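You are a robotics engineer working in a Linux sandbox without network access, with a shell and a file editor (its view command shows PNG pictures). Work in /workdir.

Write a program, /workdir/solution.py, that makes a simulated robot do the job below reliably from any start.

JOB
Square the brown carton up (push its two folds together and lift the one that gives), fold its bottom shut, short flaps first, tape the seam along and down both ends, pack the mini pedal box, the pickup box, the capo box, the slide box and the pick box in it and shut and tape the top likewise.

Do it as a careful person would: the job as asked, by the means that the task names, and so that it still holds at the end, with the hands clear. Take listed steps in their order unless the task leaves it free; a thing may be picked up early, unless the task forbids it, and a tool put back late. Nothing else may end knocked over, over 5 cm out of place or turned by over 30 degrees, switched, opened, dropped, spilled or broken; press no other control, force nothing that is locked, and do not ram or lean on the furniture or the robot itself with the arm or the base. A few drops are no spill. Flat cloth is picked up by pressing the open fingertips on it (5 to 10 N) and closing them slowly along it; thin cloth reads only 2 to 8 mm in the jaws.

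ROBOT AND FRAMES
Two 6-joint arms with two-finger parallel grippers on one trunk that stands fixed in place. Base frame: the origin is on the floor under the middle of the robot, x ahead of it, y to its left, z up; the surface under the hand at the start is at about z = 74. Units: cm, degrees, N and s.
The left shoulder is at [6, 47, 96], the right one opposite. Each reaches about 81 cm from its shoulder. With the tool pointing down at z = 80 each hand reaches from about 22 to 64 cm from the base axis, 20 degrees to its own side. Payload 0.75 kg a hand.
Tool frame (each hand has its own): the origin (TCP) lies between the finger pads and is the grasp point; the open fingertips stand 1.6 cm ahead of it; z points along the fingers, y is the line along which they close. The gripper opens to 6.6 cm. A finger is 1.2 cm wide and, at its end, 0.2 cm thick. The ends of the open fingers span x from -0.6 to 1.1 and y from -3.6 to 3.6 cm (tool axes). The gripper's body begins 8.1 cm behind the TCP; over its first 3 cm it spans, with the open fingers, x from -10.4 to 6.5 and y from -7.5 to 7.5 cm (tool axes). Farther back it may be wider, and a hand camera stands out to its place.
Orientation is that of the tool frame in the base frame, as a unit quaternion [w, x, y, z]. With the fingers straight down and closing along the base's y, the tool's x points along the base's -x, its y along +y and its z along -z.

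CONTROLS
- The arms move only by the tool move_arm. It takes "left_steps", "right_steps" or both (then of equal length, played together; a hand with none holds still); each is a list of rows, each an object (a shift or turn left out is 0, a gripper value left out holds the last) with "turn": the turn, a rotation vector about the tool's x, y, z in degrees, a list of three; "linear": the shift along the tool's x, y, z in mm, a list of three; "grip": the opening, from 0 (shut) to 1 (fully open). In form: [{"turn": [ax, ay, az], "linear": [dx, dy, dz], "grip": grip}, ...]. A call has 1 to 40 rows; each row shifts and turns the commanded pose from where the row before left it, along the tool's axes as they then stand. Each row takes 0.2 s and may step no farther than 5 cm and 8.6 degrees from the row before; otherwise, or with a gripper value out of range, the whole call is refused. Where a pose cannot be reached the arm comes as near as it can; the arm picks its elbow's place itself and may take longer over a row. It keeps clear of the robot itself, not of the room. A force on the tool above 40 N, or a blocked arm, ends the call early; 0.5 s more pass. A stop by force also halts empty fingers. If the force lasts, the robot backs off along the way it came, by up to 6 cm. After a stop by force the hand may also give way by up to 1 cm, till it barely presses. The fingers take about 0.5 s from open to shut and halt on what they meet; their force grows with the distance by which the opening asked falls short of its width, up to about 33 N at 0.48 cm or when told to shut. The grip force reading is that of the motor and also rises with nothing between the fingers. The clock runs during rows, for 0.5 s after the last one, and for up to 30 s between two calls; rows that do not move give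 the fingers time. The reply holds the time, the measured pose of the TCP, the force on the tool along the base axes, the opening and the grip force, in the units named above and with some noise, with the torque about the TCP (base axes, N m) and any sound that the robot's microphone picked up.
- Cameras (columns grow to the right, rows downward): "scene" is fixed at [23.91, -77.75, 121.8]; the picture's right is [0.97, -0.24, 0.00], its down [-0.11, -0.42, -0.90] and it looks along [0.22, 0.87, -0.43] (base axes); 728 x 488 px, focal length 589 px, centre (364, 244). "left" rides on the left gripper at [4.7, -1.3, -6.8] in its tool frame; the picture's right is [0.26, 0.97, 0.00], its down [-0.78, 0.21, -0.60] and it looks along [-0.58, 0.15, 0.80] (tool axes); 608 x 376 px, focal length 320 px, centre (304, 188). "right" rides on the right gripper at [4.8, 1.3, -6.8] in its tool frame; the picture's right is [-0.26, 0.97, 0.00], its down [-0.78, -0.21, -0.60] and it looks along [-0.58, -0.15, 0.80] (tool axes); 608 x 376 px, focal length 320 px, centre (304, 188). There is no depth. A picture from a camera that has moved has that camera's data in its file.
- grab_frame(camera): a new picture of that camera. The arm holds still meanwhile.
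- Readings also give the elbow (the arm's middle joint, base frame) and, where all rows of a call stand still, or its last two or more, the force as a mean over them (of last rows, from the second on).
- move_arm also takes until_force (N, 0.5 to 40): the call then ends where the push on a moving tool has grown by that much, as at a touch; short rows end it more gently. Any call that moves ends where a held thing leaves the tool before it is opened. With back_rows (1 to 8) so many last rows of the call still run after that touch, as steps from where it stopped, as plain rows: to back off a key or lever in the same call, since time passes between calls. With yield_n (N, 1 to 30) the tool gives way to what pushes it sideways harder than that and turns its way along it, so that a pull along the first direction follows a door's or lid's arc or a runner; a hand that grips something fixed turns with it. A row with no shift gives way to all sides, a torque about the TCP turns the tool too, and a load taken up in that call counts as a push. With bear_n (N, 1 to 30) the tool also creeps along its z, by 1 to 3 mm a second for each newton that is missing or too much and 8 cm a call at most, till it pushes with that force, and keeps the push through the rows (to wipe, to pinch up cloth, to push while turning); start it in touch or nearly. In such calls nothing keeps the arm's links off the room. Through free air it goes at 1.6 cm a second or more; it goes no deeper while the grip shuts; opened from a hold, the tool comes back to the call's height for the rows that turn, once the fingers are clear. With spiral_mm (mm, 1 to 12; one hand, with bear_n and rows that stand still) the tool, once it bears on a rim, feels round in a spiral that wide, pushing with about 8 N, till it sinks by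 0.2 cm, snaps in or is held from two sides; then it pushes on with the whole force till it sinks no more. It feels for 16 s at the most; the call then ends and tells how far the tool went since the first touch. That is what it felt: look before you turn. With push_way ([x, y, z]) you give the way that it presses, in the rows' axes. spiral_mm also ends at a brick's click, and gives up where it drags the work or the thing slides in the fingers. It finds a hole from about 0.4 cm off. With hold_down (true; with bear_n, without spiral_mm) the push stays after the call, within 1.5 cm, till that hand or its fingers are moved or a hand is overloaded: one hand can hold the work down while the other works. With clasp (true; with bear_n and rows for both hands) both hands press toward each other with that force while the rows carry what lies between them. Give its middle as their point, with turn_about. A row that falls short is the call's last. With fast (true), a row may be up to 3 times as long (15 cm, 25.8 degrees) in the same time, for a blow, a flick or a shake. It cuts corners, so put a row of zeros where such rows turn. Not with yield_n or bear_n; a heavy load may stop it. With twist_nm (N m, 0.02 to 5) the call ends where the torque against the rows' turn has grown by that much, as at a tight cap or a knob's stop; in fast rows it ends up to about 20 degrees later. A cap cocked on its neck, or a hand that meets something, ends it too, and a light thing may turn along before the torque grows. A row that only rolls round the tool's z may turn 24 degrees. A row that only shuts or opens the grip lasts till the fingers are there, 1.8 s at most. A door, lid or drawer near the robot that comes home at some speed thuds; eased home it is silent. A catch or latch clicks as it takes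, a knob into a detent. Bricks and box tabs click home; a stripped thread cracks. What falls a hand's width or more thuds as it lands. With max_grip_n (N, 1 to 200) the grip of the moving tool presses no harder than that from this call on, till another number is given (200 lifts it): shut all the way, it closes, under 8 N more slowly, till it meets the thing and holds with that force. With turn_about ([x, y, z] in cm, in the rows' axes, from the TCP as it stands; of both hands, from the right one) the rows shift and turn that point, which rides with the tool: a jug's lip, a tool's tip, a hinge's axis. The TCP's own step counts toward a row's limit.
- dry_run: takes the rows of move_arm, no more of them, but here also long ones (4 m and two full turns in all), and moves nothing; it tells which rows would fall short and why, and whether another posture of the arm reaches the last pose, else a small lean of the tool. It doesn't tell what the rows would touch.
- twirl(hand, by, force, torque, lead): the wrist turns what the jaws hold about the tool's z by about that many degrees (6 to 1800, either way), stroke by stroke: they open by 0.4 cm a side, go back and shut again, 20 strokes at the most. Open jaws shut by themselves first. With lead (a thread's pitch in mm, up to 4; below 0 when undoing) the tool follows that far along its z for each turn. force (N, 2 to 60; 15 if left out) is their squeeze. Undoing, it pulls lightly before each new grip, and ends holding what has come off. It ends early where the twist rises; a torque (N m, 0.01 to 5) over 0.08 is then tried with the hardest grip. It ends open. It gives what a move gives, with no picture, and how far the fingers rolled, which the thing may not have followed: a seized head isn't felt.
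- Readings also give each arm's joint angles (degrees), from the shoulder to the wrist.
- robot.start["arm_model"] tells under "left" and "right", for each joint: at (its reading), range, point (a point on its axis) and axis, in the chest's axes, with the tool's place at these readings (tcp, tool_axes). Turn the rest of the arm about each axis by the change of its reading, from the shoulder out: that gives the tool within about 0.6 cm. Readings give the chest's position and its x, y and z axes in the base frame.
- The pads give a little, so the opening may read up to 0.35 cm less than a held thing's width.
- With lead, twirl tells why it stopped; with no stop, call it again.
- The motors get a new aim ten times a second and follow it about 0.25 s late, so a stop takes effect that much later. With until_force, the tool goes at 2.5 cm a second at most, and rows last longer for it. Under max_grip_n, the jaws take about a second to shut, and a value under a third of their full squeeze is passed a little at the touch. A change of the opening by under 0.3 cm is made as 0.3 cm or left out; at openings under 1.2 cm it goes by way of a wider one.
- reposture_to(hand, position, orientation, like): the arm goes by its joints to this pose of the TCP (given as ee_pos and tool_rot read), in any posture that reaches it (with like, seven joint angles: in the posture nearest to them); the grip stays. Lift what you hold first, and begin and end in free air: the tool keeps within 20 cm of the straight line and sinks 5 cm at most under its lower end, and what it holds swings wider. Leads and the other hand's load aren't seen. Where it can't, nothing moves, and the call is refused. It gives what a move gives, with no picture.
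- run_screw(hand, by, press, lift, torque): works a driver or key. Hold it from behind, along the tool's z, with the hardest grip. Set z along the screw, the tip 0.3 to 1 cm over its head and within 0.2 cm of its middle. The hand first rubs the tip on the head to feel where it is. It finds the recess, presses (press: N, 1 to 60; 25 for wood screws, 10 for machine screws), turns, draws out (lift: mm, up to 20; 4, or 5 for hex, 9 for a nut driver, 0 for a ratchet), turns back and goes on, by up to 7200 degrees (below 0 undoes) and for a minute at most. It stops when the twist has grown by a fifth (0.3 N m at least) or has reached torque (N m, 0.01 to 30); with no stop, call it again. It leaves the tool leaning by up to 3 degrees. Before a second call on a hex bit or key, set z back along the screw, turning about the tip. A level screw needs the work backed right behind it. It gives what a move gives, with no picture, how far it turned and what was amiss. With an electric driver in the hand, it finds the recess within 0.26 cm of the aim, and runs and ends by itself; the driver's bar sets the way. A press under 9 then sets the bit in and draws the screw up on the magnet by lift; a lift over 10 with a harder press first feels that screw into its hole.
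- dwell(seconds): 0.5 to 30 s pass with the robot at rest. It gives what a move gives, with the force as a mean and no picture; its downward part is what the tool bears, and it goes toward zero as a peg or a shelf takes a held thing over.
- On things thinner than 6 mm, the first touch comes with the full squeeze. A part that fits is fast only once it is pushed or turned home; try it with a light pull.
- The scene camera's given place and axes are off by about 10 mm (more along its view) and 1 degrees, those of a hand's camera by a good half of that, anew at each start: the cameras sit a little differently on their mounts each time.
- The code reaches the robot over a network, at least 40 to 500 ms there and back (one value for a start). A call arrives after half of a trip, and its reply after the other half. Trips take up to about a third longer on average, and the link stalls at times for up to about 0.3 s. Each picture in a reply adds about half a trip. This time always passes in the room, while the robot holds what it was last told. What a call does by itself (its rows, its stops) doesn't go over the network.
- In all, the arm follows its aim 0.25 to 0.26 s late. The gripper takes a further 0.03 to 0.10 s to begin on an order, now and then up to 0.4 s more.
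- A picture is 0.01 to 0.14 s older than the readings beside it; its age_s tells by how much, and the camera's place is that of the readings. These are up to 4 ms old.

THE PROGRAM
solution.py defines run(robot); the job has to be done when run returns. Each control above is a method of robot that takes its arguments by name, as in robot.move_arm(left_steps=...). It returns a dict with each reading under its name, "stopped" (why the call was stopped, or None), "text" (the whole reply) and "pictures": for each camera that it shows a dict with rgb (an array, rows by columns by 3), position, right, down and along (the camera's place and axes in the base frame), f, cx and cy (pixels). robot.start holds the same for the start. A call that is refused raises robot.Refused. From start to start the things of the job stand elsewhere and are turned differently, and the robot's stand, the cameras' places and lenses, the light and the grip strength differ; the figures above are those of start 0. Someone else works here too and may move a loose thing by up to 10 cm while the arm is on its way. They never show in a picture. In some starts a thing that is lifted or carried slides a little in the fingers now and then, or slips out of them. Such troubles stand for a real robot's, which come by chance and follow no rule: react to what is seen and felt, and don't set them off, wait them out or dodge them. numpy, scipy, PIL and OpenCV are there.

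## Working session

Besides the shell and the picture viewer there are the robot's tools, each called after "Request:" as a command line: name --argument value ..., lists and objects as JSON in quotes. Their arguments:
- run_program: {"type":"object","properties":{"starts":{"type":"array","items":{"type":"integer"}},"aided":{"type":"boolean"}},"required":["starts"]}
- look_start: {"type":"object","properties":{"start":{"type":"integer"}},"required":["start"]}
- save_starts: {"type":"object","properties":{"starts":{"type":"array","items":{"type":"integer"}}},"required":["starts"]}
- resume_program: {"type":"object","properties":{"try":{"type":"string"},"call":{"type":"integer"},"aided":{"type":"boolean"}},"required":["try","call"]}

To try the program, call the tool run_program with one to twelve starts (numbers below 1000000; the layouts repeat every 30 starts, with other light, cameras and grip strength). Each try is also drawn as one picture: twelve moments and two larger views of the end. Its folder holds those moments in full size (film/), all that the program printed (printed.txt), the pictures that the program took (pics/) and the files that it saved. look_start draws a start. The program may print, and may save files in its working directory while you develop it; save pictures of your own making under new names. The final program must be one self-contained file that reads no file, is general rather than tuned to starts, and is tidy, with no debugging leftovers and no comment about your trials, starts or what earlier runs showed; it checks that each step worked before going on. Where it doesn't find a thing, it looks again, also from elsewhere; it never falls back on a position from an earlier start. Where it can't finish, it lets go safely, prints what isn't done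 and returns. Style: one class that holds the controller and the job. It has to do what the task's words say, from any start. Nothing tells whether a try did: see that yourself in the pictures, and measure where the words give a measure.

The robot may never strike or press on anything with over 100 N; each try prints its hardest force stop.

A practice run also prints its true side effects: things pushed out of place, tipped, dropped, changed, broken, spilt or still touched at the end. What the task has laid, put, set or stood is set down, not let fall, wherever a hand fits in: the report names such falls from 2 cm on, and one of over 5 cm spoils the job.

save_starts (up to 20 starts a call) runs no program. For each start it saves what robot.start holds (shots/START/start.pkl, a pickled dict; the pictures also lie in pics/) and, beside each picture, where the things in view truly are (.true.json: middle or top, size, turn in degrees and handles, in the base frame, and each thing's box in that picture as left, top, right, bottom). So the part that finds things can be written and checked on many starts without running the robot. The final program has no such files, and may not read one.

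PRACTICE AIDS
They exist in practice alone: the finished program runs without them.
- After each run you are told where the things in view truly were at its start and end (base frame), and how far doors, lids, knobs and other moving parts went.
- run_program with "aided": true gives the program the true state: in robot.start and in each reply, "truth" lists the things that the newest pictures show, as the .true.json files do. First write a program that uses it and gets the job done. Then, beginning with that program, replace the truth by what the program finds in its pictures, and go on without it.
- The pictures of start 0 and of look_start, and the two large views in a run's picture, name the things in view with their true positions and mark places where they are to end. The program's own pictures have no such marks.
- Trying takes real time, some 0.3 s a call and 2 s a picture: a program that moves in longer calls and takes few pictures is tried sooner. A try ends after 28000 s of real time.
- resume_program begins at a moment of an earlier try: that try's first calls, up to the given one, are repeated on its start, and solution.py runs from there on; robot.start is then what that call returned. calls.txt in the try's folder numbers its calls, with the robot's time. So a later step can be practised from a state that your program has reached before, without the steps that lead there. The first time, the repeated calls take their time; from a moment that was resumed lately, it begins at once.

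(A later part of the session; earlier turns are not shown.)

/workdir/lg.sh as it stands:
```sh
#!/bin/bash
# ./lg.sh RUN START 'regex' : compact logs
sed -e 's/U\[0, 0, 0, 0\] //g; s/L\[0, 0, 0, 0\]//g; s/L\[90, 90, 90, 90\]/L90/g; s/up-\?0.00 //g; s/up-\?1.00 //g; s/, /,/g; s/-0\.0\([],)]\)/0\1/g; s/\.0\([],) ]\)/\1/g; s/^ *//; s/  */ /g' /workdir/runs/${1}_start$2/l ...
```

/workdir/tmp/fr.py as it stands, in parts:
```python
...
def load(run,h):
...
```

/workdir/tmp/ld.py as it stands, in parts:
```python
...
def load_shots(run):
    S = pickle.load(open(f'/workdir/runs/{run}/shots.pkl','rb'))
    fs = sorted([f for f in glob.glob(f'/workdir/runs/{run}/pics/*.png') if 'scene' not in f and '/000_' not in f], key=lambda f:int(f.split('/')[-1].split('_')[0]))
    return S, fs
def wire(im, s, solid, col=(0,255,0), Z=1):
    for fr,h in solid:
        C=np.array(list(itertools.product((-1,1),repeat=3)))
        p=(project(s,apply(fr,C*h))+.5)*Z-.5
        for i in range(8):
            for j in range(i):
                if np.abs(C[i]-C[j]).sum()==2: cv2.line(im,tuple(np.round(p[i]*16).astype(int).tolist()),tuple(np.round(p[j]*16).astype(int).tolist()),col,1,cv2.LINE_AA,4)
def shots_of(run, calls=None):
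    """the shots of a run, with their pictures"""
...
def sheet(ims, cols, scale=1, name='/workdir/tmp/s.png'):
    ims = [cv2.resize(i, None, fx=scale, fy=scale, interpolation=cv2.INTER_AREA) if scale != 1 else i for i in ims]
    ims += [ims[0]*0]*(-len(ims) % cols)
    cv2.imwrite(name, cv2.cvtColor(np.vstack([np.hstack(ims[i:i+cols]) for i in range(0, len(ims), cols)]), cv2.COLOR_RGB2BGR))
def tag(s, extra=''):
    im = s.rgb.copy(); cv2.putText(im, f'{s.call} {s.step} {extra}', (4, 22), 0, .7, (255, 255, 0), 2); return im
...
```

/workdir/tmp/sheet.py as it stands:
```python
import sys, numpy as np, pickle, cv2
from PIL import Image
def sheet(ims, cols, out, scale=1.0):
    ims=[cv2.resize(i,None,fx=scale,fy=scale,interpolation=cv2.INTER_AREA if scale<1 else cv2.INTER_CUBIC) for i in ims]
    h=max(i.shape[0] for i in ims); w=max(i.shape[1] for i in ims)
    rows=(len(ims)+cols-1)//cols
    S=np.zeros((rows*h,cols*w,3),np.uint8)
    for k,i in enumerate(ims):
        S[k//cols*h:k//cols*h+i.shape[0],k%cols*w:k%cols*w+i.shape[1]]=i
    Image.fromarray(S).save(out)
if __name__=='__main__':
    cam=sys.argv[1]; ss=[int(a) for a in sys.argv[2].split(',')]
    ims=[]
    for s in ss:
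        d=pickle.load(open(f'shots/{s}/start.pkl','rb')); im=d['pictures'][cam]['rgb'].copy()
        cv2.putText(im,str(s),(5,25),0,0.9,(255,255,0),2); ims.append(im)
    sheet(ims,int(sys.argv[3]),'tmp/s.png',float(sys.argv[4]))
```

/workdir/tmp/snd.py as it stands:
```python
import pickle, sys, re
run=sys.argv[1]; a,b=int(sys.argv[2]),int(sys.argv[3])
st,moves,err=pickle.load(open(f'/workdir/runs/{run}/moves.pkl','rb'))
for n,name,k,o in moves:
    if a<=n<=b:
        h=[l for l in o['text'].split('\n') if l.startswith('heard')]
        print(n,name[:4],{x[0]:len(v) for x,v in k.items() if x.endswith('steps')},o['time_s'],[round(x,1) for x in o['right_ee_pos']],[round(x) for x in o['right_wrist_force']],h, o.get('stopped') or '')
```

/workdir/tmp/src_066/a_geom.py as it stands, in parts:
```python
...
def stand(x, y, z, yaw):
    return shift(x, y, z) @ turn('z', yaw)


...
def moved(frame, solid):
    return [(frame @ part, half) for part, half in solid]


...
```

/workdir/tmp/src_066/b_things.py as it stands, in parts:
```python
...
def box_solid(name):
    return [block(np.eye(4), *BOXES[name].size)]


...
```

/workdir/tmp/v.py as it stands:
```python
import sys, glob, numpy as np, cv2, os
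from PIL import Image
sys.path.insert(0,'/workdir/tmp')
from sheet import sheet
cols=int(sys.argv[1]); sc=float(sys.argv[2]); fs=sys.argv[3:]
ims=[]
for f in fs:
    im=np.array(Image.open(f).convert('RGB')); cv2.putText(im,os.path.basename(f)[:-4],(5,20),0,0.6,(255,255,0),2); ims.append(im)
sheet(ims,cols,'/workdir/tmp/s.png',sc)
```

```bash
cd /workdir && for s in 60 33 50 44; do echo == $s; ./lg.sh 066 $s 'close|WITHDRAW| box ' | cut -c1-160 | head -48; done | head -150
```

```text
== 60
24 survey box pickup box (61.2,25.1,76,-8) (-0.8,0.1,0,-1) t0 
24 survey box slide box (53.9,16.7,76,-9) (-0.8,0,0,-0) t0 
24 survey box mini pedal box (47.3,26.8,76.6,-7) (-0.8,0,0,-0) t0 
24 survey box capo box (43.2,18,75.6,-9) (-0.8,0,0,-0) t0 
24 survey box pick box (63.6,15.5,75.4,-6) (-0.8,0,0,0) t0 
227 pickup box pickup box (61.2,25,76,-6) (-0.8,0,0,1) t0 
230 pickup close pickup box (61.2,25,76,-7) (-0.8,0,0,0) t0 
232 pickup gripped the pickup box 4.54 e [-0.2,0.2,-0.1] [0.1,0.1,0.3] F [-18,7,4] [4,0,-2] 
236 pickup down pickup box e [-0.2,0.2,0.3] [0.1,0.1,0.4] F [2,-3,3] [4,1,0] 
240 pickup box pickup box (33,-0.4,75.6,150) (-0.7,0,0,1) t0 
243 pickup close pickup box (32.9,-0.2,75.6,149) (-0.8,0.2,0,0) t0 
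245 pickup gripped the pickup box 4.54 e [-0.1,0,-0.2] [0.1,-0.3,-0.1] F [6,-3,2] [-1,-3,6] 
250 pickup down pickup box e [-0.1,0.1,-0.2] [0,-0.2,-0.2] F [5,-2,0] [0,1,4] 
254 pickup box pickup box (42.1,-27.5,76.3,101) (-0.8,0.2,0,1) t0 
258 slide close slide box (54,16.7,76,-9) (-0.7,0,0,-0) t0 
260 slide gripped the slide box 3.11 e [-0.1,0.3,-0.2] [0,0.1,0.1] F [-15,9,4] [3,2,-2] 
264 slide down slide box e [-0.1,-0.2,0.1] [-0.1,0,0.2] F [1,-4,3] [4,2,-1] 
268 slide box slide box (21,8,75.6,-5) (-12.4,8.6,0,-5) t0 
271 slide close slide box False T(33.4,-0.6,75.6,180) t0 
271 slide WITHDRAW <run_path>.Trouble: the slide box seems to have moved
279 slide box slide box (32.6,-0.7,75.6,-1) (-0.8,-0.1,0,-1) t0 
282 slide close slide box (32.6,-0.4,75.6,-0) (-0.8,0.2,0,-0) t0 
284 slide gripped the slide box 3.13 e [-0.2,-0.1,0.1] [-0.1,-0.2,-0.1] F [5,-3,2] [0,-2,5] 
289 slide down slide box e [-0.3,0,0.1] [0.1,-0.3,0.2] F [4,-2,1] [2,2,8] 
293 slide box slide box (30.1,-30.6,76.3,102) (-0.7,0.1,0,-0) t0 
297 pedal close mini pedal box (47.2,26.8,76.6,-7) (-0.9,0,0,0) t0 
299 pedal gripped the mini pedal box 5.14 e [-0.1,0,0] [-0.2,0,-0.2] F [0,-2,7] [7,2,2] 
303 pedal down mini pedal box e [-0.1,-0.1,0.2] [-0.3,-0.1,-0.2] F [2,-2,6] [4,2,1] 
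309 pedal box mini pedal box (32.6,-0.5,76.2,-1) (-0.7,0,0,0) t0 
312 pedal close mini pedal box (32.4,-0.3,76.2,-1) (-0.9,0.2,0,0) t0 
314 pedal gripped the mini pedal box 5.14 e [-0.1,0.1,0.1] [0,0,-0.1] F [7,-3,1] [-1,-4,7] 
319 pedal down mini pedal box e [-0.2,0.1,0.1] [-0.1,0,-0.1] F [4,-2,0] [2,1,3] 
325 pedal box mini pedal box (35.7,-28.6,76.6,102) (-0.6,0.2,-0.2,-0) t4 
329 capo close capo box (43.3,18.1,75.6,-9) (-0.7,0.1,0,-0) t0 
331 capo gripped the capo box 3.7 e [-0.1,0.1,-0.1] [-0.2,0,-0.1] F [-2,2,6] [5,1,0] 
335 capo down capo box e [0,0,-0.1] [-0.2,0,0] F [6,-10,10] [4,1,1] 
339 capo box capo box (33.1,-0.5,75.2,0) (-0.7,0,0,0) t0 
342 capo close capo box (32.9,-0.3,75.2,0) (-0.9,0.2,0,0) t0 
344 capo gripped the capo box 3.7 e [-0.3,0,-0.2] [0.2,-0.1,-0.2] F [6,-2,1] [0,-1,5] 
349 capo down capo box e [-0.3,0.1,-0.1] [-0.1,-0.1,0] F [4,-2,-1] [1,1,5] 
355 capo box capo box (36,-28.5,79.9,103) (-0.6,0,-0.2,1) t4 
359 pick close pick box (63.7,15.5,75.4,-6) (-0.7,0,0,-0) t0 
361 pick gripped the pick box 3.42 e [0.1,0.1,0] [-0.2,0.1,-0.1] F [-8,5,3] [6,2,1] 
365 pick down pick box e [0,-0.4,0.2] [-0.3,0.1,-0.1] F [-2,6,4] [6,2,1] 
369 pick box pick box (33,-1,75,-0) (-0.7,-0.1,0,-0) t0 
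372 pick close pick box (32.9,-0.7,75,-0) (-0.8,0.2,0,-0) t0 
374 pick gripped the pick box 3.42 e [-0.3,0.1,0] [0,0,-0.1] F [5,-2,1] [-2,-2,6] 
379 pick down pick box e [-0.4,0.2,0.1] [0,0,0] F [4,-1,1] [2,0,5] 
== 33
24 survey box pickup box (43.5,19.8,76,-0) (0.4,-1,0,-1) t0 
24 survey box slide box (49.7,29,76,-2) (0.6,-1.1,0,-1) t0 
24 survey box mini pedal box (57.5,19.8,76.6,-1) (0.4,-1.2,0,-2) t0 
24 survey box capo box (60.5,28.9,75.6,-3) (0.6,-1.4,0,-2) t0 
24 survey box pick box (40,29.1,75.4,0) (0.7,-0.8,0,-2) t0 
71 stand WITHDRAW <run_path>.Trouble: the carton seems to have moved
237 pickup box pickup box (43.5,19.9,76,-0) (0.4,-0.9,0,-1) t0 
240 pickup close pickup box (43.5,20,76,-0) (0.4,-0.8,0,-1) t0 
242 pickup gripped the pickup box 4.54 e [0,0,-0.1] [0.2,0,0.4] F [0,0,5] [3,0,-1] 
246 pickup down pickup box e [0,0,0.1] [0.2,0.1,0.5] F [-1,0,6] [3,0,-1] 
252 pickup box pickup box (33.1,-0.5,75.6,0) (0.1,-0.6,0,-1) t0 
255 pickup close pickup box (33,-0.4,75.6,-0) (0,-0.5,0,-1) t0 
257 pickup gripped the pickup box 4.54 e [0,-0.1,0.3] [0.1,0,-0.1] F [7,-3,2] [2,9,8] 
262 pickup down pickup box e [0,0,0.3] [-0.1,0,0] F [4,-1,0] [1,3,4] 
266 pickup box pickup box (43.3,-27.4,76.3,102) (-0.6,-0.8,0,-1) t0 
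270 slide close slide box (49.8,29.1,76,-2) (0.7,-1,0,-1) t0 
272 slide gripped the slide box 3.13 e [0,-0.1,0] [-0.1,0,0.3] F [3,-2,9] [0,1,-6] 
276 slide down slide box e [-0.1,-0.1,0] [-0.1,0,0.5] F [2,-3,2] [1,1,-2] 
280 slide box slide box (21.9,8.3,75.6,-4) (-11,8.3,0,-4) t0 
283 slide close slide box False T(32.9,0,75.6,0) t0 
283 slide WITHDRAW <run_path>.Trouble: the slide box seems to have moved
291 slide box slide box (32.9,-0.5,75.6,-2) (0,-0.5,0,-2) t0 
294 slide close slide box (32.9,-0.5,75.6,-1) (0,-0.5,0,-1) t0 
296 slide gripped the slide box 3.13 e [-0.1,0.1,-0.1] [0,-0.1,-0.2] F [6,-2,3] [-5,-12,4] 
301 slide down slide box e [-0.2,0.2,-0.1] [0.1,0,0] F [5,-2,2] [2,1,3] 
305 slide box slide box (31.6,-30.2,76.3,105) (-0.6,-0.6,0,-0) t0 
309 pedal close mini pedal box (57.6,19.8,76.6,-0) (0.5,-1.2,0,-1) t0 
311 pedal gripped the mini pedal box 5.14 e [-0.1,0,-0.1] [-0.1,0,-0.2] F [0,0,6] [5,3,-1] 
315 pedal down mini pedal box e [0,-0.1,0.3] [-0.1,-0.1,-0.1] F [2,-3,3] [5,1,0] 
319 pedal box mini pedal box (33.1,-0.6,76.2,0) (0,-0.7,0,-1) t0 
322 pedal close mini pedal box (33.1,-0.5,76.2,0) (0,-0.6,0,-1) t0 
324 pedal gripped the mini pedal box 5.14 e [-0.2,0.1,0.2] [0.1,-0.2,-0.2] F [7,-2,2] [-3,-4,4] 
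329 pedal down mini pedal box e [-0.2,0.1,0.2] [0.1,-0.1,0] F [4,-1,0] [2,1,2] 
333 pedal box mini pedal box (37.2,-28.5,76.6,102) (-0.6,-0.9,0,-1) t0 
337 capo close capo box (60.6,29,75.6,-2) (0.7,-1.3,0,-1) t0 
339 capo gripped the capo box 3.7 e [0.1,0.1,0] [0,0,0.3] F [6,-3,8] [3,3,-1] 
343 capo down capo box e [-0.3,0.1,0.5] [0,-0.1,0.4] F [-1,0,9] [4,2,-1] 
347 capo box capo box (32.5,-0.4,75.2,-1) (0,-0.6,0,-1) t0 
350 capo close capo box (32.5,-0.3,75.2,-1) (0,-0.5,0,-1) t0 
352 capo gripped the capo box 0 e [-0.3,0.1,-0.2] [-0.1,-0.3,-0.3] F [6,-1,2] [-2,-4,4] 
353 capo WITHDRAW <run_path>.Trouble: the capo box is not between the fingers
361 capo box capo box (33.6,6,75.2,-2) (0.1,-0.6,0,-1) t0 
364 capo close capo box (33.6,6.1,75.2,-2) (0.1,-0.5,0,-1) t0 
366 capo gripped the capo box 3.7 e [-0.1,0.1,-0.1] [0.1,-0.1,-0.3] F [6,-2,2] [7,17,9] 
371 capo down capo box e [-0.2,0.2,0] [-0.1,0,-0.1] F [5,-2,0] [1,2,6] 
375 capo box capo box (37.4,-28.2,79.9,102) (-0.5,-0.7,-0.1,-2) t0 
379 pick close pick box (39.9,29.1,75.4,1) (0.6,-0.8,0,-1) t0 
381 pick gripped the pick box 3.42 e [0,0,0] [-0.2,-0.1,-0.1] F [4,-1,7] [4,2,1] 
== 50
24 survey box pickup box (35.6,27.4,76,-82) (-0.2,0,0,-0) t0 
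24 survey box slide box (45.6,22.4,76,-84) (-0.1,-0.1,0,0) t0 
24 survey box mini pedal box (37.5,13.5,76.6,-82) (-0.2,0,0,0) t0 
24 survey box capo box (47,11.8,75.6,-84) (-0.2,0,0,-0) t0 
24 survey box pick box (44.2,32.2,75.4,-81) (-0.2,0,0,-0) t0 
230 pickup box pickup box (35.5,27.4,76,-82) (-0.3,0,0,0) t0 
233 pickup close pickup box (35.6,27.4,76,-82) (-0.2,0,0,0) t0 
235 pickup gripped the pickup box 4.53 e [-0.1,0.1,0] [0.3,-0.1,0.1] F [-1,2,7] [2,0,-1] 
239 pickup down pickup box e [0.1,-0.1,-0.1] [0.4,-0.1,0.2] F [6,-16,10] [4,0,0] 
243 pickup box pickup box (31.6,-3.8,75.6,121) (-0.2,-0.1,0,-0) t0 
246 pickup close pickup box (31.7,-3.5,75.6,120) (-0.1,0.2,0,-1) t0 
248 pickup gripped the pickup box 4.53 e [0,0,-0.1] [0.1,-0.1,0] F [8,-3,2] [-4,-6,3] 
253 pickup down pickup box e [0,0,0] [0.2,-0.1,0.4] F [5,-2,2] [1,4,9] 
257 pickup box pickup box (44.1,-27.3,76.3,100) (-0.1,0.1,0,-0) t0 
261 slide close slide box (45.5,22.5,76,-84) (-0.2,0,0,0) t0 
263 slide gripped the slide box 3.12 e [0,0.1,-0.1] [0.1,-0.1,0.5] F [-5,4,4] [2,1,-4] 
267 slide down slide box e [0.1,-0.1,-0.1] [0.1,-0.1,0.6] F [3,-3,3] [3,1,-1] 
271 slide box slide box (21.6,6.7,75.6,-10) (-10,10.3,0,-9) t0 
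274 slide close slide box False T(31.6,-3.6,75.6,-1) t0 
274 slide WITHDRAW <run_path>.Trouble: the slide box seems to have moved
282 slide box slide box (31.5,-3.6,75.6,-2) (-0.1,0,0,-1) t0 
285 slide close slide box (31.4,-3.5,75.6,-1) (-0.2,0.1,0,-0) t0 
287 slide gripped the slide box 3.12 e [0.2,0.1,-0.1] [0.1,0,-0.1] F [7,-3,2] [-1,2,6] 
292 slide down slide box e [0.1,0.1,0] [-0.1,-0.1,0.1] F [5,-2,1] [2,0,3] 
296 slide box slide box (31.1,-30.3,76.3,101) (0,0.1,0,-1) t0 
300 pedal close mini pedal box (37.5,13.6,76.6,-82) (-0.2,0.1,0,0) t0 
302 pedal gripped the mini pedal box 5.15 e [-0.2,0.1,-0.1] [0.1,-0.2,0.4] F [-6,6,4] [3,2,-4] 
306 pedal down mini pedal box e [-0.1,-0.1,0.4] [0,-0.2,0.5] F [2,-2,8] [3,2,-1] 
312 pedal box mini pedal box (31.3,-3.6,76.2,1) (-0.1,0,0,1) t0 
315 pedal close mini pedal box (31.3,-3.4,76.2,0) (-0.1,0.2,0,0) t0 
317 pedal gripped the mini pedal box 5.15 e [0.1,-0.1,-0.2] [0,0,-0.1] F [8,-2,2] [1,6,8] 
322 pedal down mini pedal box e [0,0,-0.2] [0.2,0,0.3] F [5,-1,1] [2,2,8] 
326 pedal box mini pedal box (37.2,-28.3,76.6,103) (-0.1,0.2,0,1) t0 
330 capo close capo box (47.1,11.8,75.6,-84) (-0.1,0,0,0) t0 
332 capo gripped the capo box 3.7 e [-0.1,0.2,0] [0,0.2,-0.1] F [-6,6,4] [6,4,2] 
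336 capo down capo box e [-0.1,-0.2,0.1] [-0.1,0.1,0] F [3,-5,4] [4,1,0] 
342 capo box capo box (31.2,-3.7,75.2,-0) (-0.1,0,0,1) t0 
345 capo close capo box (31.1,-3.5,75.2,-0) (-0.2,0.2,0,1) t0 
347 capo gripped the capo box 3.7 e [0.2,-0.2,0] [-0.1,0.2,0.2] F [8,-2,2] [2,6,7] 
352 capo down capo box e [0.1,-0.1,0] [0.1,0.2,0.1] F [5,-2,0] [2,2,4] 
356 capo box capo box (37.5,-28.2,79.9,103) (-0.1,0.1,-0.1,1) t0 
360 pick close pick box (44.2,32.2,75.4,-82) (-0.2,0,0,-1) t0 
362 pick gripped the pick box 3.43 e [-0.1,-0.2,0] [0.1,-0.1,-0.1] F [-2,1,5] [6,2,2] 
366 pick down pick box e [0,0,0.1] [0,-0.2,-0.1] F [1,0,3] [5,1,0] 
372 pick box pick box (31.6,-3.4,75,1) (-0.1,0,0,1) t0 
375 pick close pick box (31.6,-3.3,75,0) (-0.1,0.1,0,0) t0 
377 pick gripped the pick box 3.43 e [0.1,0,0.2] [0,-0.1,-0.1] F [8,-3,2] [-5,-7,5] 
382 pick down pick box e [0,0,0.2] [0,-0.2,-0.1] F [5,-2,0] [1,2,4] 
== 44
24 survey box pickup box (54.2,14.6,76,45) (-0.9,0.1,0,-1) t0 
24 survey box slide box (52,25.5,76,44) (-0.8,0.1,0,0) t0 
```

```bash
cd /workdir && cat > tmp/q1.py <<'E'
exec(open('/workdir/tmp/ld.py').read())
ims=[]
for run,calls,name in (('066_start60',[268],'slide box'),('066_start33',[280],'slide box'),('066_start44',[365,376,373,372,374],'pick box')):
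    for s in shots_of(run,calls):
        im=tag(s); 
        if name=='slide box': wire(im,s,moved(stand(21.5,8,75.6,-5),box_solid(name)),(0,255,0))
        wire(im,s,moved(s.state['boxes'][name],box_solid(name)),(0,0,255))
        ims.append(im)
sheet(ims[:6],2)
E
python3 tmp/q1.py; ./lg.sh 066 44 'pick |slide|WITHDRAW' | cut -c1-170 | head -40
```

```text
24 survey box slide box (52,25.5,76,44) (-0.8,0.1,0,0) t0 
24 survey box pick box (45,18.5,75.4,47) (-1,0.1,0,-0) t0 
252 slide close slide box (51.9,25.5,76,45) (-0.9,0.1,0,1) t0 
254 slide gripped the slide box 3.12 e [-0.1,-0.1,-0.2] [0,-0.2,0.2] F [-1,0,6] [3,2,-1] 
258 slide down slide box e [0,-0.1,0] [0,-0.2,0.3] F [2,-3,3] [4,2,-1] 
262 slide box slide box (20.8,-3.6,75.6,19) (-13.2,-3.1,0,21) t0 
265 slide close slide box False T(34,-0.5,75.6,178) t0 
265 slide WITHDRAW <run_path>.Trouble: the slide box seems to have moved
271 slide see (36,-26.2,79.2,13) sh90 U[-40,1,3,0] L90 like 0.34 TRUE (36.6,-26.4,79.2,13) sh90 U[-41,0,1,0] L90 
273 slide box slide box (33.1,-0.5,75.6,-2) (-0.9,0,0,0) t0 
276 slide close slide box (33.2,-0.3,75.6,-1) (-0.8,0.2,0,1) t0 
278 slide gripped the slide box 3.12 e [-0.1,0.2,-0.1] [0,-0.2,-0.2] F [8,-3,1] [-4,-7,6] 
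279 slide WITHDRAW <run_path>.Trouble: what the right hand held has slipped out
285 slide see (36,-26.2,79.2,13) sh90 U[-40,1,3,0] L90 like 0.34 TRUE (36.6,-26.4,79.2,13) sh90 U[-41,0,1,0] L90 
287 slide box slide box (32.6,-0.4,75.6,-1) (-0.8,0,0,-0) t0 
290 slide close slide box (32.7,-0.3,75.6,-2) (-0.7,0.1,0,-1) t0 
292 slide gripped the slide box 3.12 e [-0.4,0.1,0.1] [0,0,0] F [7,-2,1] [-2,-1,8] 
295 slide check [203 54 203 76] [374 195 374 718] [0 1 0 1] (-0.6,0.2,0,0) 
297 slide down slide box e [-0.5,0.1,0.1] [0,0,-0.1] F [4,-1,0] [2,2,6] 
301 slide box slide box (30.4,-30.1,76.3,104) (-0.8,0.2,0,1) t0 
365 pick close pick box False T(45.9,18.4,75.4,-133) t0 
365 pick WITHDRAW <run_path>.Trouble: the pick box seems to have moved
371 pick see (35.9,-26.3,79.2,13) sh90 U[-40,0,3,1] L90 like 0.32 TRUE (36.6,-26.4,79.2,13) sh90 U[-41,0,1,0] L90 
373 pick box pick box (45,18.4,75.4,47) (-0.9,0,0,-0) t0 
376 pick close pick box False T(45.9,18.4,75.4,-133) t0 
376 pick WITHDRAW <run_path>.Trouble: the pick box seems to have moved
382 pick see (35.9,-26.2,79.2,13) sh90 U[-40,0,3,1] L90 like 0.32 TRUE (36.6,-26.4,79.2,13) sh90 U[-41,0,1,0] L90 
384 pick box pick box (45,18.4,75.4,47) (-0.9,0,0,-0) t0 
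387 pick close pick box False T(45.9,18.4,75.4,-133) t0 
387 pick WITHDRAW <run_path>.Trouble: the pick box seems to have moved
393 pick see (35.9,-26.3,79.2,13) sh90 U[-39,0,3,1] L90 like 0.32 TRUE (36.6,-26.4,79.2,13) sh90 U[-41,0,1,0] L90 
395 pick box pick box (45,18.4,75.4,47) (-0.9,0,0,-0) t0 
398 pick close pick box False T(45.9,18.4,75.4,-133) t0 
398 pick WITHDRAW <run_path>.Trouble: the pick box seems to have moved
404 pick see (35.9,-26.2,79.2,13) sh90 U[-39,0,3,1] L90 like 0.32 TRUE (36.6,-26.4,79.2,13) sh90 U[-41,0,1,0] L90 
406 pick box pick box (45,18.4,75.4,47) (-0.9,0,0,0) t0 
409 pick close pick box False T(45.9,18.4,75.4,-133) t0 
409 pick WITHDRAW <run_path>.Trouble: the pick box seems to have moved
415 pick see (35.9,-26.2,79.2,13) sh90 U[-40,0,3,1] L90 like 0.32 TRUE (36.6,-26.4,79.2,13) sh90 U[-41,0,1,0] L90 
417 pick box pick box (45,18.4,75.4,47) (-0.9,0,0,0) t0 
```

View /workdir/tmp/s.png

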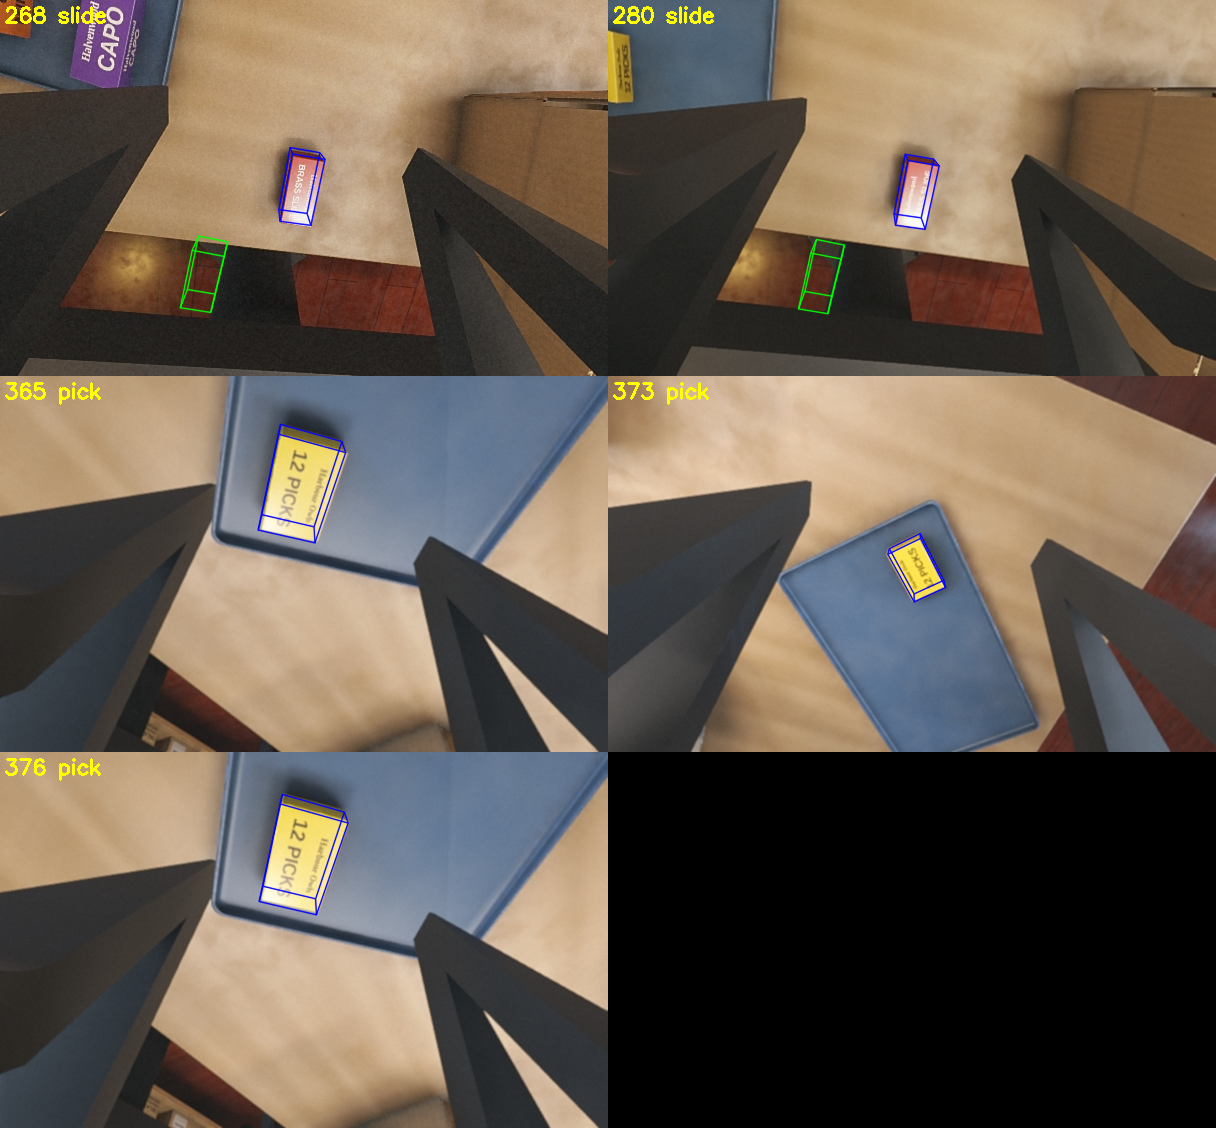

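```bash
cd /workdir && cat > tmp/q2.py <<'E'
exec(open('/workdir/tmp/ld.py').read())
ims=[]
for s in shots_of('066_start48',[71,72,74,76,78,80]):
    im=tag(s); ims.append(im)
sheet(ims[:4],2)
import json
for f in ('067_scene.json',):
    pass
S,_=load_shots('066_start48')
for s in S:
    if s.call in (72,): 
        for t in s.truth: print({k:v for k,v in t.items() if k in('name','centre','size','turn','tilt','top')})
        print(s.state['tray'], s.state['boxes'].keys())
E
python3 tmp/q2.py; cat src/c_vision.py | sed -n 1,75p
```

```text
{'name': 'brown carton', 'centre': [29.8, -23.9, 87.1], 'size': [22.0, 10.1, 0.4], 'tilt': 86}
{'name': 'mini pedal box', 'centre': [41.1, -1.5, 76.6], 'size': [10.2, 5.2, 4.4], 'tilt': 0}
{'name': 'brown carton inside', 'top': [33.8, -17.2, 92.2], 'size': [20.8, 14.8]}
{'name': 'pickup box', 'centre': [33.3, 10.1, 76.0], 'size': [9.2, 4.6, 3.2], 'tilt': 0}
{'name': 'capo box', 'centre': [50.4, 1.2, 75.6], 'size': [8.0, 3.8, 2.4], 'tilt': 0}
{'name': 'slide box', 'centre': [44.4, 10.1, 76.0], 'size': [7.0, 3.2, 3.2], 'tilt': 0}
{'name': 'pick box', 'centre': [38.9, 18.3, 75.4], 'size': [5.8, 3.6, 2.0], 'tilt': 0}
{'name': 'brown carton left bottom flap', 'centre': [24.1, -11.8, 96.4]}
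{'name': 'brown carton right bottom flap', 'centre': [43.4, -23.1, 96.4]}
{'name': 'brown carton front bottom flap', 'centre': [29.5, -24.5, 96.2]}
{'name': 'brown carton back bottom flap', 'centre': [38.0, -10.4, 97.4]}
{'name': 'brown carton left wall', 'centre': [24.4, -11.2, 87.7]}
{'name': 'brown carton right wall', 'centre': [43.7, -22.6, 87.7]}
{'name': 'brown carton back wall', 'centre': [38.2, -9.9, 88.3]}
{'name': 'brown carton left top flap', 'centre': [24.7, -10.7, 79.0]}
{'name': 'brown carton back top flap', 'centre': [38.6, -9.4, 79.2]}
[[ 0.56  0.83  0.   41.3 ]
 [-0.83  0.56  0.    7.94]
 [ 0.    0.    1.   74.  ]
 [ 0.    0.    0.    1.  ]] dict_keys(['pickup box', 'slide box', 'mini pedal box', 'capo box', 'pick box'])

# ---------------------------------------------------------------- calibration

# The joint angles (left, right) from which the hand cameras survey the table.
SURVEY = [((-28, -10, 91, -2, 97, -13), (52, 6, 77, 5, 98, 37)),
          ((20, -14, 132, -45, 74, 97), (68, 4, 116, -48, 35, 10)),
          ((-25, -38, 145, -86, 33, -56), (17, 9, 95, 68, 54, 62)),
          ((7, 44, 78, -60, 106, -24), (47, 40, 48, 5, 90, -59)),
          ((-36, 40, 59, -40, 82, 18), (-11, 34, 77, 48, 102, -46)),
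          ((-41, 28, 62, -21, 73, -2), (-53, 2, 155, 66, 95, 2)),
          ((-73, 46, 54, 56, 102, 15), (-23, -46, 145, 48, 69, -117)),
          ((-58, 18, 60, -6, 100, -27), (13, -21, 102, -2, 103, -1))]
# How far off a hand's joint readings and its camera's mount may be, and a single picture beyond that.
ERROR_SPREAD = vec(1, 1.5, 1.5, 2.5, 2.5, 2.5, 0.6, 0.6, 0.6, 0.5, 0.5, 0.5)
PICTURE_SPREAD = vec(0.04, 0.04, 0.04, 0.08, 0.08, 0.08)
# Planes, with their extents, that lie about as the table's top and the leaflet's face do.
PLANES = [(shift(15, -70, TABLE + 3), (65, 120)), (shift(55, -65, TABLE - 4) @ turn('y', -55), (45, 90))]
FINGER_CORNERS = np.array([(x, y, z) for xs, ys, z in [((-0.35, 0.85), (0, 0.2), 1.6), ((-1.7, 1.7), (0, 1.8), -1.5),
                                                       ((-3, 2.6), (0, 2.6), -4.2)] for x in xs for y in ys])


def camera_frame(shot, errors):
    """Where the camera of a picture was, given the errors of its arm's readings and of its mount."""
    return forward(shot.hand, shot.joints + errors[:6]) @ shot.mount @ step_frame(errors[6:])


def project(shot, points, camera=None):
    """The pixels of points in a picture."""
    local = apply(invert(shot.camera if camera is None else camera), points)
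    return local[..., :2] / np.maximum(local[..., 2:], 0.5) * shot.focal + shot.centre


def rays(shot, pixels):
    return unit(np.c_[(pixels - shot.centre) / shot.focal, np.ones(len(pixels))]) @ shot.camera[:3, :3].T


def tinted(shot, colour):
    """Where a picture has a colour, given as hue, its spread and the least saturation."""
    hue, saturation, value = np.moveaxis(cv2.cvtColor(shot.rgb, cv2.COLOR_RGB2HSV_FULL), -1, 0)
    return (np.abs(wrap(hue * (360 / 256) - colour[0])) < colour[1]) & (saturation > 255 * colour[2]) & (value > 40)


def finger_mask(shot, border):
    """Where a picture is not covered by the hand's own fingers."""
    mask = np.ones(shot.rgb.shape[:2], np.uint8)
    for side in (1, -1):
        corners = (FINGER_CORNERS + vec(0, shot.opening / 2, 0)) * vec(1, side, 1)
        pixels = project(shot, corners, invert(shot.tool) @ shot.camera)
        cv2.fillConvexPoly(mask, cv2.convexHull(np.round(pixels).astype(np.int32)), 0)
    return cv2.erode(mask, np.ones((2 * border + 1,) * 2))


def free_view(shot, centres, radii):
    """Where a picture shows neither its border, nor the hand's own fingers, nor the balls of the other arm."""
    free, depths = finger_mask(shot, 5), apply(invert(shot.camera), centres)[:, 2]
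    for pixel, radius, depth in zip(project(shot, centres), radii, depths):
        if depth > 6:
            cv2.circle(free, np.rint(pixel).astype(int).tolist(), int((radius + 0.5) * shot.focal / depth), 0, -1)
    return np.pad(free[3:-3, 3:-3], 3)


def plane_to_picture(shot, plane, scale):
    """The homography from a raster on a frame's x-y plane, `scale` pixels to the cm, into a picture."""
    lens = np.array([[shot.focal, 0, shot.centre[0]], [0, shot.focal, shot.centre[1]], [0, 0, 1]])
    return lens @ (invert(shot.camera) @ plane)[:3, [0, 1, 3]] @ np.diag([1 / scale, 1 / scale, 1])


def features(shot):
    """Pixels and descriptors of a picture's features: as it is, and as if it faced each of the PLANES."""
    grey, free = cv2.cvtColor(shot.rgb, cv2.COLOR_RGB2GRAY), finger_mask(shot, 10)
    free[:4] = free[-4:] = free[:, :4] = free[:, -4:] = 0
    sift, found = cv2.SIFT_create(1200, contrastThreshold=0.012, enable_precise_upscale=True), []
    for plane, size in [(None, None)] + PLANES:
        if plane is None:
            warp, view, mask = np.eye(3), grey, free
```

View /workdir/tmp/s.png

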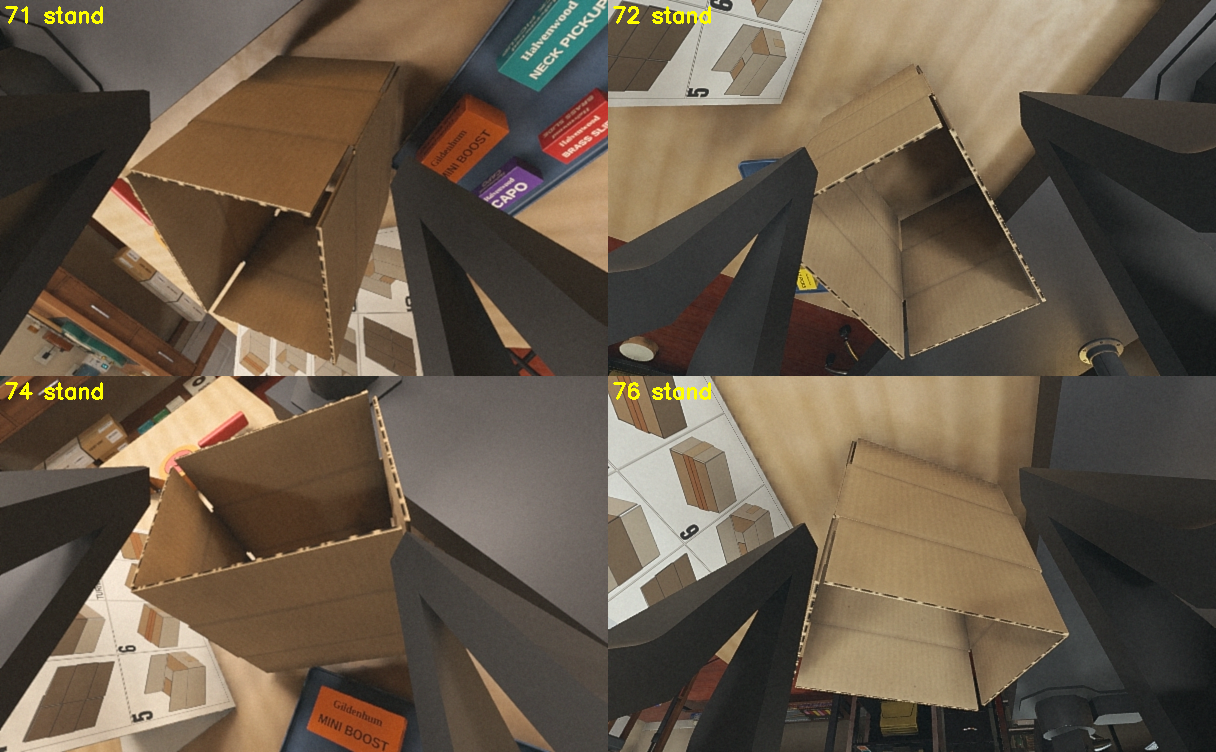

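```bash
cd /workdir && python3 tmp/snd.py 066_start42 155 166 | cut -c1-200; ls runs/066_start42 runs/066_start42/film; ./lg.sh 066 42 'tape|turn' | cut -c1-170 | sed -n '1,4p;28,50p'; python3 - <<'E'
import pickle
st,moves,err=pickle.load(open('/workdir/runs/066_start42/moves.pkl','rb'))
for n,name,k,o in moves:
    if n in (160,161,162): print(n,name,len(k.get('right_steps',[])),o['text'][:700].replace('\n',' | '))
E
```

```text
155 move {'r': 5} 377.4 [15.2, 2.9, 103.5] [-8, 20, -3] ['heard: rip'] 
156 move {'r': 7} 379.4 [15.2, 3.0, 100.5] [-5, 6, 2] ['heard: rip'] 
157 move {'r': 7} 381.4 [15.1, 3.0, 97.7] [-6, 6, 3] [] 
158 move {'r': 16} 385.1 [18.4, 0.8, 103.8] [-2, 17, -2] [] 
159 move {'r': 16} 388.9 [17.5, 1.2, 115.9] [1, -18, -15] ['heard: snap'] 
160 move {'l': 7} 390.9 [17.4, 1.2, 115.9] [0, -14, -11] [] 
161 move {'r': 40} 399.8 [41.7, -66.3, 106.8] [-1, 0, -2] ['heard: thud'] stopped in row 38 (right hand): the held thing left the tool; the commanded pose is now the measured one
162 move {'r': 4} 401.2 [41.7, -66.3, 106.8] [-1, 0, -2] [] 
163 move {'l': 4} 402.6 [41.7, -66.3, 106.8] [-2, 1, -2] [] 
164 move {'r': 24, 'l': 24} 408.0 [34.8, -37.9, 107.8] [11, 2, 4] [] 
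165 move {'r': 13, 'l': 13} 411.4 [23.6, -22.6, 113.8] [-3, -4, -5] [] 
runs/066_start42:
calls.txt
ck_long.pkl
ck_short.pkl
ck_square.pkl
ck_stand.pkl
ck_tape.pkl
ck_turn.pkl
film
film.png
log.txt
moves.pkl
pics
printed.txt
shots.pkl
solution.py

runs/066_start42/film:
00_0s.png
01_27s.png
02_82s.png
03_127s.png
04_156s.png
05_195s.png
06_242s.png
07_300s.png
08_377s.png
09_494s.png
10_571s.png
11_666s.png
117 tape gun (41,-67.1,76.9,1) (-0.3,-0.2,0,0) 
121 tape gripped the handle 2.17 e [-0.5,0.2,0.3] [-0.1,-0.1,0] F [5,-7,3] [-7,6,4] 
129 tape grip [-5.8 -1.6 -0.2] phi53.6 [-5.8 -1.8 -0.2] phi54.5 2.17 
132 tape check [253 216 253 145] [850 895 850 628] [0 1 0 1] (-0.3,-0.2,0,0) 
150 tape roll [0.5,1.2,78,2,7] e [0,-1,4.3] [-0.2,-0.2,1.8] F [-9,9,20] [-5,-8,-5] 
150 tape felt -0.03 e [0,-1,4.3] [-0.2,-0.2,1.8] F [-9,9,20] [-5,-8,-5] 
151 tape roll [-4,1.2,65,2,7] e [-0.1,-1,4.3] [0.4,-0.2,1.5] F [-7,6,20] [0,-12,-1] rip
151 tape felt 0 e [-0.1,-1,4.3] [0.4,-0.2,1.5] F [-7,6,20] [0,-12,-1] 
152 tape roll [-9,1.2,41,1,7] e [-0.1,-1,4.3] [0.2,0,1.1] F [-5,4,21] [4,-14,-2] rip,rip
152 tape felt 0.15 e [-0.1,-1,4.3] [0.2,0,1.1] F [-5,4,21] [4,-14,-2] 
153 tape roll [-13.46,-0.7,33,0,0] e [-0.1,-1,4.3] [-0.1,0,-0.1] F [-3,4,20] [-1,4,1] rip
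154 tape roll [-12.56,-0.7,33,-7,0] e [-0.1,-1,4.3] [-0.2,0.2,-0.4] F [-4,4,20] [-5,21,-3] 
154 tape felt -1.08 e [-0.1,-1,4.3] [-0.2,0.2,-0.4] F [-4,4,20] [-5,21,-3] 
155 tape roll [-12.56,-0.7,33,-7,0] e [-0.1,-1.1,4.3] [-1,0.4,-0.2] F [-4,4,21] [-8,20,-3] rip
155 tape felt -0.28 e [-0.1,-1.1,4.3] [-1,0.4,-0.2] F [-4,4,21] [-8,20,-3] 
156 tape roll [-12.56,-3,31,-7,2] e [-0.1,-1.1,4.3] [-0.8,0.4,0.2] F [-3,3,21] [-5,6,2] rip
156 tape felt -0.24 e [-0.1,-1.1,4.3] [-0.8,0.4,0.2] F [-3,3,21] [-5,6,2] 
157 tape roll [-12.56,-5.5,30,-7,2] e [-0.1,-1.1,4.3] [-0.9,0.5,0.2] F [-2,3,21] [-6,6,3] 
157 tape felt -0.16 e [-0.1,-1.1,4.3] [-0.9,0.5,0.2] F [-2,3,21] [-6,6,3] 
158 tape roll [-16.56,-5.5,62,0,0] e [-0.1,-1.1,4.3] [-0.1,0.1,-0.3] F [-1,2,21] [-2,17,-2] 
159 tape roll [-18.56,6,65,0,0] e [-0.1,-1.1,4.3] [-0.3,0,-0.1] F [-2,2,21] [1,-18,-15] snap
161 tape WITHDRAW <run_path>.Trouble: what the right hand held has slipped out
167 tape see (37.4,-13.7,87.1,-36) sh90 U[90,90,90,90] like 0.26 TRUE (37.7,-13.5,87.1,-36) sh90 U[90,94,90,94] L[0,0,2,0] thud
170 tape see (37.4,-13.6,87.1,-37) sh90 U[90,90,90,90] like 0.24 TRUE (37.7,-13.5,87.1,-36) sh90 U[90,94,90,94] L[0,0,2,0] 
170 tape cells ###############| e [-0.2,0,0.2] [0,0.1,0.1] F [1,-2,-5] [-18,0,-6] 
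174 turn check [753 753 541 508] [2505 2505 2738 2358] [0 0 1 1] (-0.3,-0.1,0,-0) 
176 turn clasped e [-0.8,-0.2,-0.3] [0.9,-0.9,-0.2] F [-12,22,-1] [29,3,-1] 
160 move_arm 0 time_s: 390.9 | left_ee_pos: [42.78, -3.39, 99.44] | left_tool_rot: [0.257, 0.756, 0.488, -0.353] | left_wrist_force: [14.7, -13.8, -1.2] | left_ft_torque: [-0.19, -0.06, 0.18] | left_grip_width: 4.0 | left_finger_force: 0.0 | left_joint angles: [40.1, 45.3, 0.0, 46.7, 50.5, 73.9, -82.7] | left_elbow: [25.48, 30.59, 112.9] | right_ee_pos: [17.44, 1.25, 115.93] | right_tool_rot: [0.378, -0.476, 0.793, -0.035] | right_wrist_force: [0.0, -13.6, -11.3] | right_ft_torque: [0.32, 0.0, 0.09] | right_grip_width: 2.23 | right_finger_force: 23.6 | right_joint angles: [91.6, 13.7, 0.0, 64.0, -40.3, 82.7, 27.7] | right_elbow: [5.59, -34.1, 123.7] | left joints allow a turn about the tool's z of: [90.0, -250.0] | chest position: [-0.01, -0
161 move_arm 40 time_s: 399.8 | left_ee_pos: [42.8, -3.28, 99.62] | left_tool_rot: [0.256, 0.756, 0.488, -0.352] | left_wrist_force: [-4.7, 3.1, -2.1] | left_ft_torque: [-0.04, -0.14, 0.12] | left_grip_width: 4.0 | left_finger_force: 0.0 | left_joint angles: [40.1, 45.0, 0.0, 46.8, 50.4, 74.1, -82.7] | left_elbow: [25.5, 30.6, 113.01] | right_ee_pos: [41.72, -66.27, 106.82] | right_tool_rot: [0.002, 0.992, 0.007, 0.13] | right_wrist_force: [-1.1, 0.5, -1.6] | right_ft_torque: [-0.06, -0.24, -0.02] | right_grip_width: 0.0 | right_finger_force: 19.3 | right_joint angles: [-32.1, 0.3, 0.0, 89.4, 8.0, 77.5, 146.1] | right_elbow: [11.2, -50.21, 125.99] | right joints allow a turn about the tool's z of: [20.0, -320.0] | chest position: [-0.01, -0.0
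162 move_arm 4 time_s: 401.2 | left_ee_pos: [42.8, -3.29, 99.63] | left_tool_rot: [0.256, 0.756, 0.488, -0.352] | left_wrist_force: [-3.5, 4.0, -1.2] | left_mean force: [-4.24, 3.67, -1.63] | left_ft_torque: [-0.06, -0.12, 0.12] | left_grip_width: 4.0 | left_finger_force: 0.0 | left_joint angles: [40.1, 45.0, 0.0, 46.8, 50.4, 74.1, -82.7] | left_elbow: [25.5, 30.6, 113.01] | right_ee_pos: [41.72, -66.26, 106.83] | right_tool_rot: [0.002, 0.992, 0.007, 0.13] | right_wrist_force: [-1.2, 0.5, -1.8] | right_mean force: [-1.61, 0.8, -1.4] | right_ft_torque: [-0.03, -0.27, -0.04] | right_grip_width: 0.0 | right_finger_force: 19.0 | right_joint angles: [-32.1, 0.3, 0.0, 89.4, 7.9, 77.6, 146.1] | right_elbow: [11.2, -50.21, 125.99] | right joints allo
```

```bash
cd /workdir && python3 tmp/v.py 2 0.8 runs/066_start42/film/00_0s.png runs/066_start42/film/09_494s.png; ./lg.sh 066 42 table | cut -c1-250; python3 - <<'E'
import pickle
exec(open('/workdir/tmp/ld.py').read())
S,_=load_shots('066_start42')
for s in S:
    if s.call>160:
        g=[t for t in s.truth if 'gun' in t['name']]
        if g: print(s.call,g)
st,moves,err=pickle.load(open('/workdir/runs/066_start42/moves.pkl','rb'))
for n,name,k,o in moves:
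    if 'heard' in o['text'] and n>158: print(n,o['time_s'],[l for l in o['text'].split('\n') if l.startswith('heard')])
E
```

```text
table namespace(near=np.float64(19.9),right=np.float64(-95.05)) leaflet (57.6,-31.1,74,-0) (58.4,-31,74,0) tray (47.1,13.2,74,66) (47.2,13.2,74,-114)
159 388.9 ['heard: snap']
161 399.8 ['heard: thud']
```

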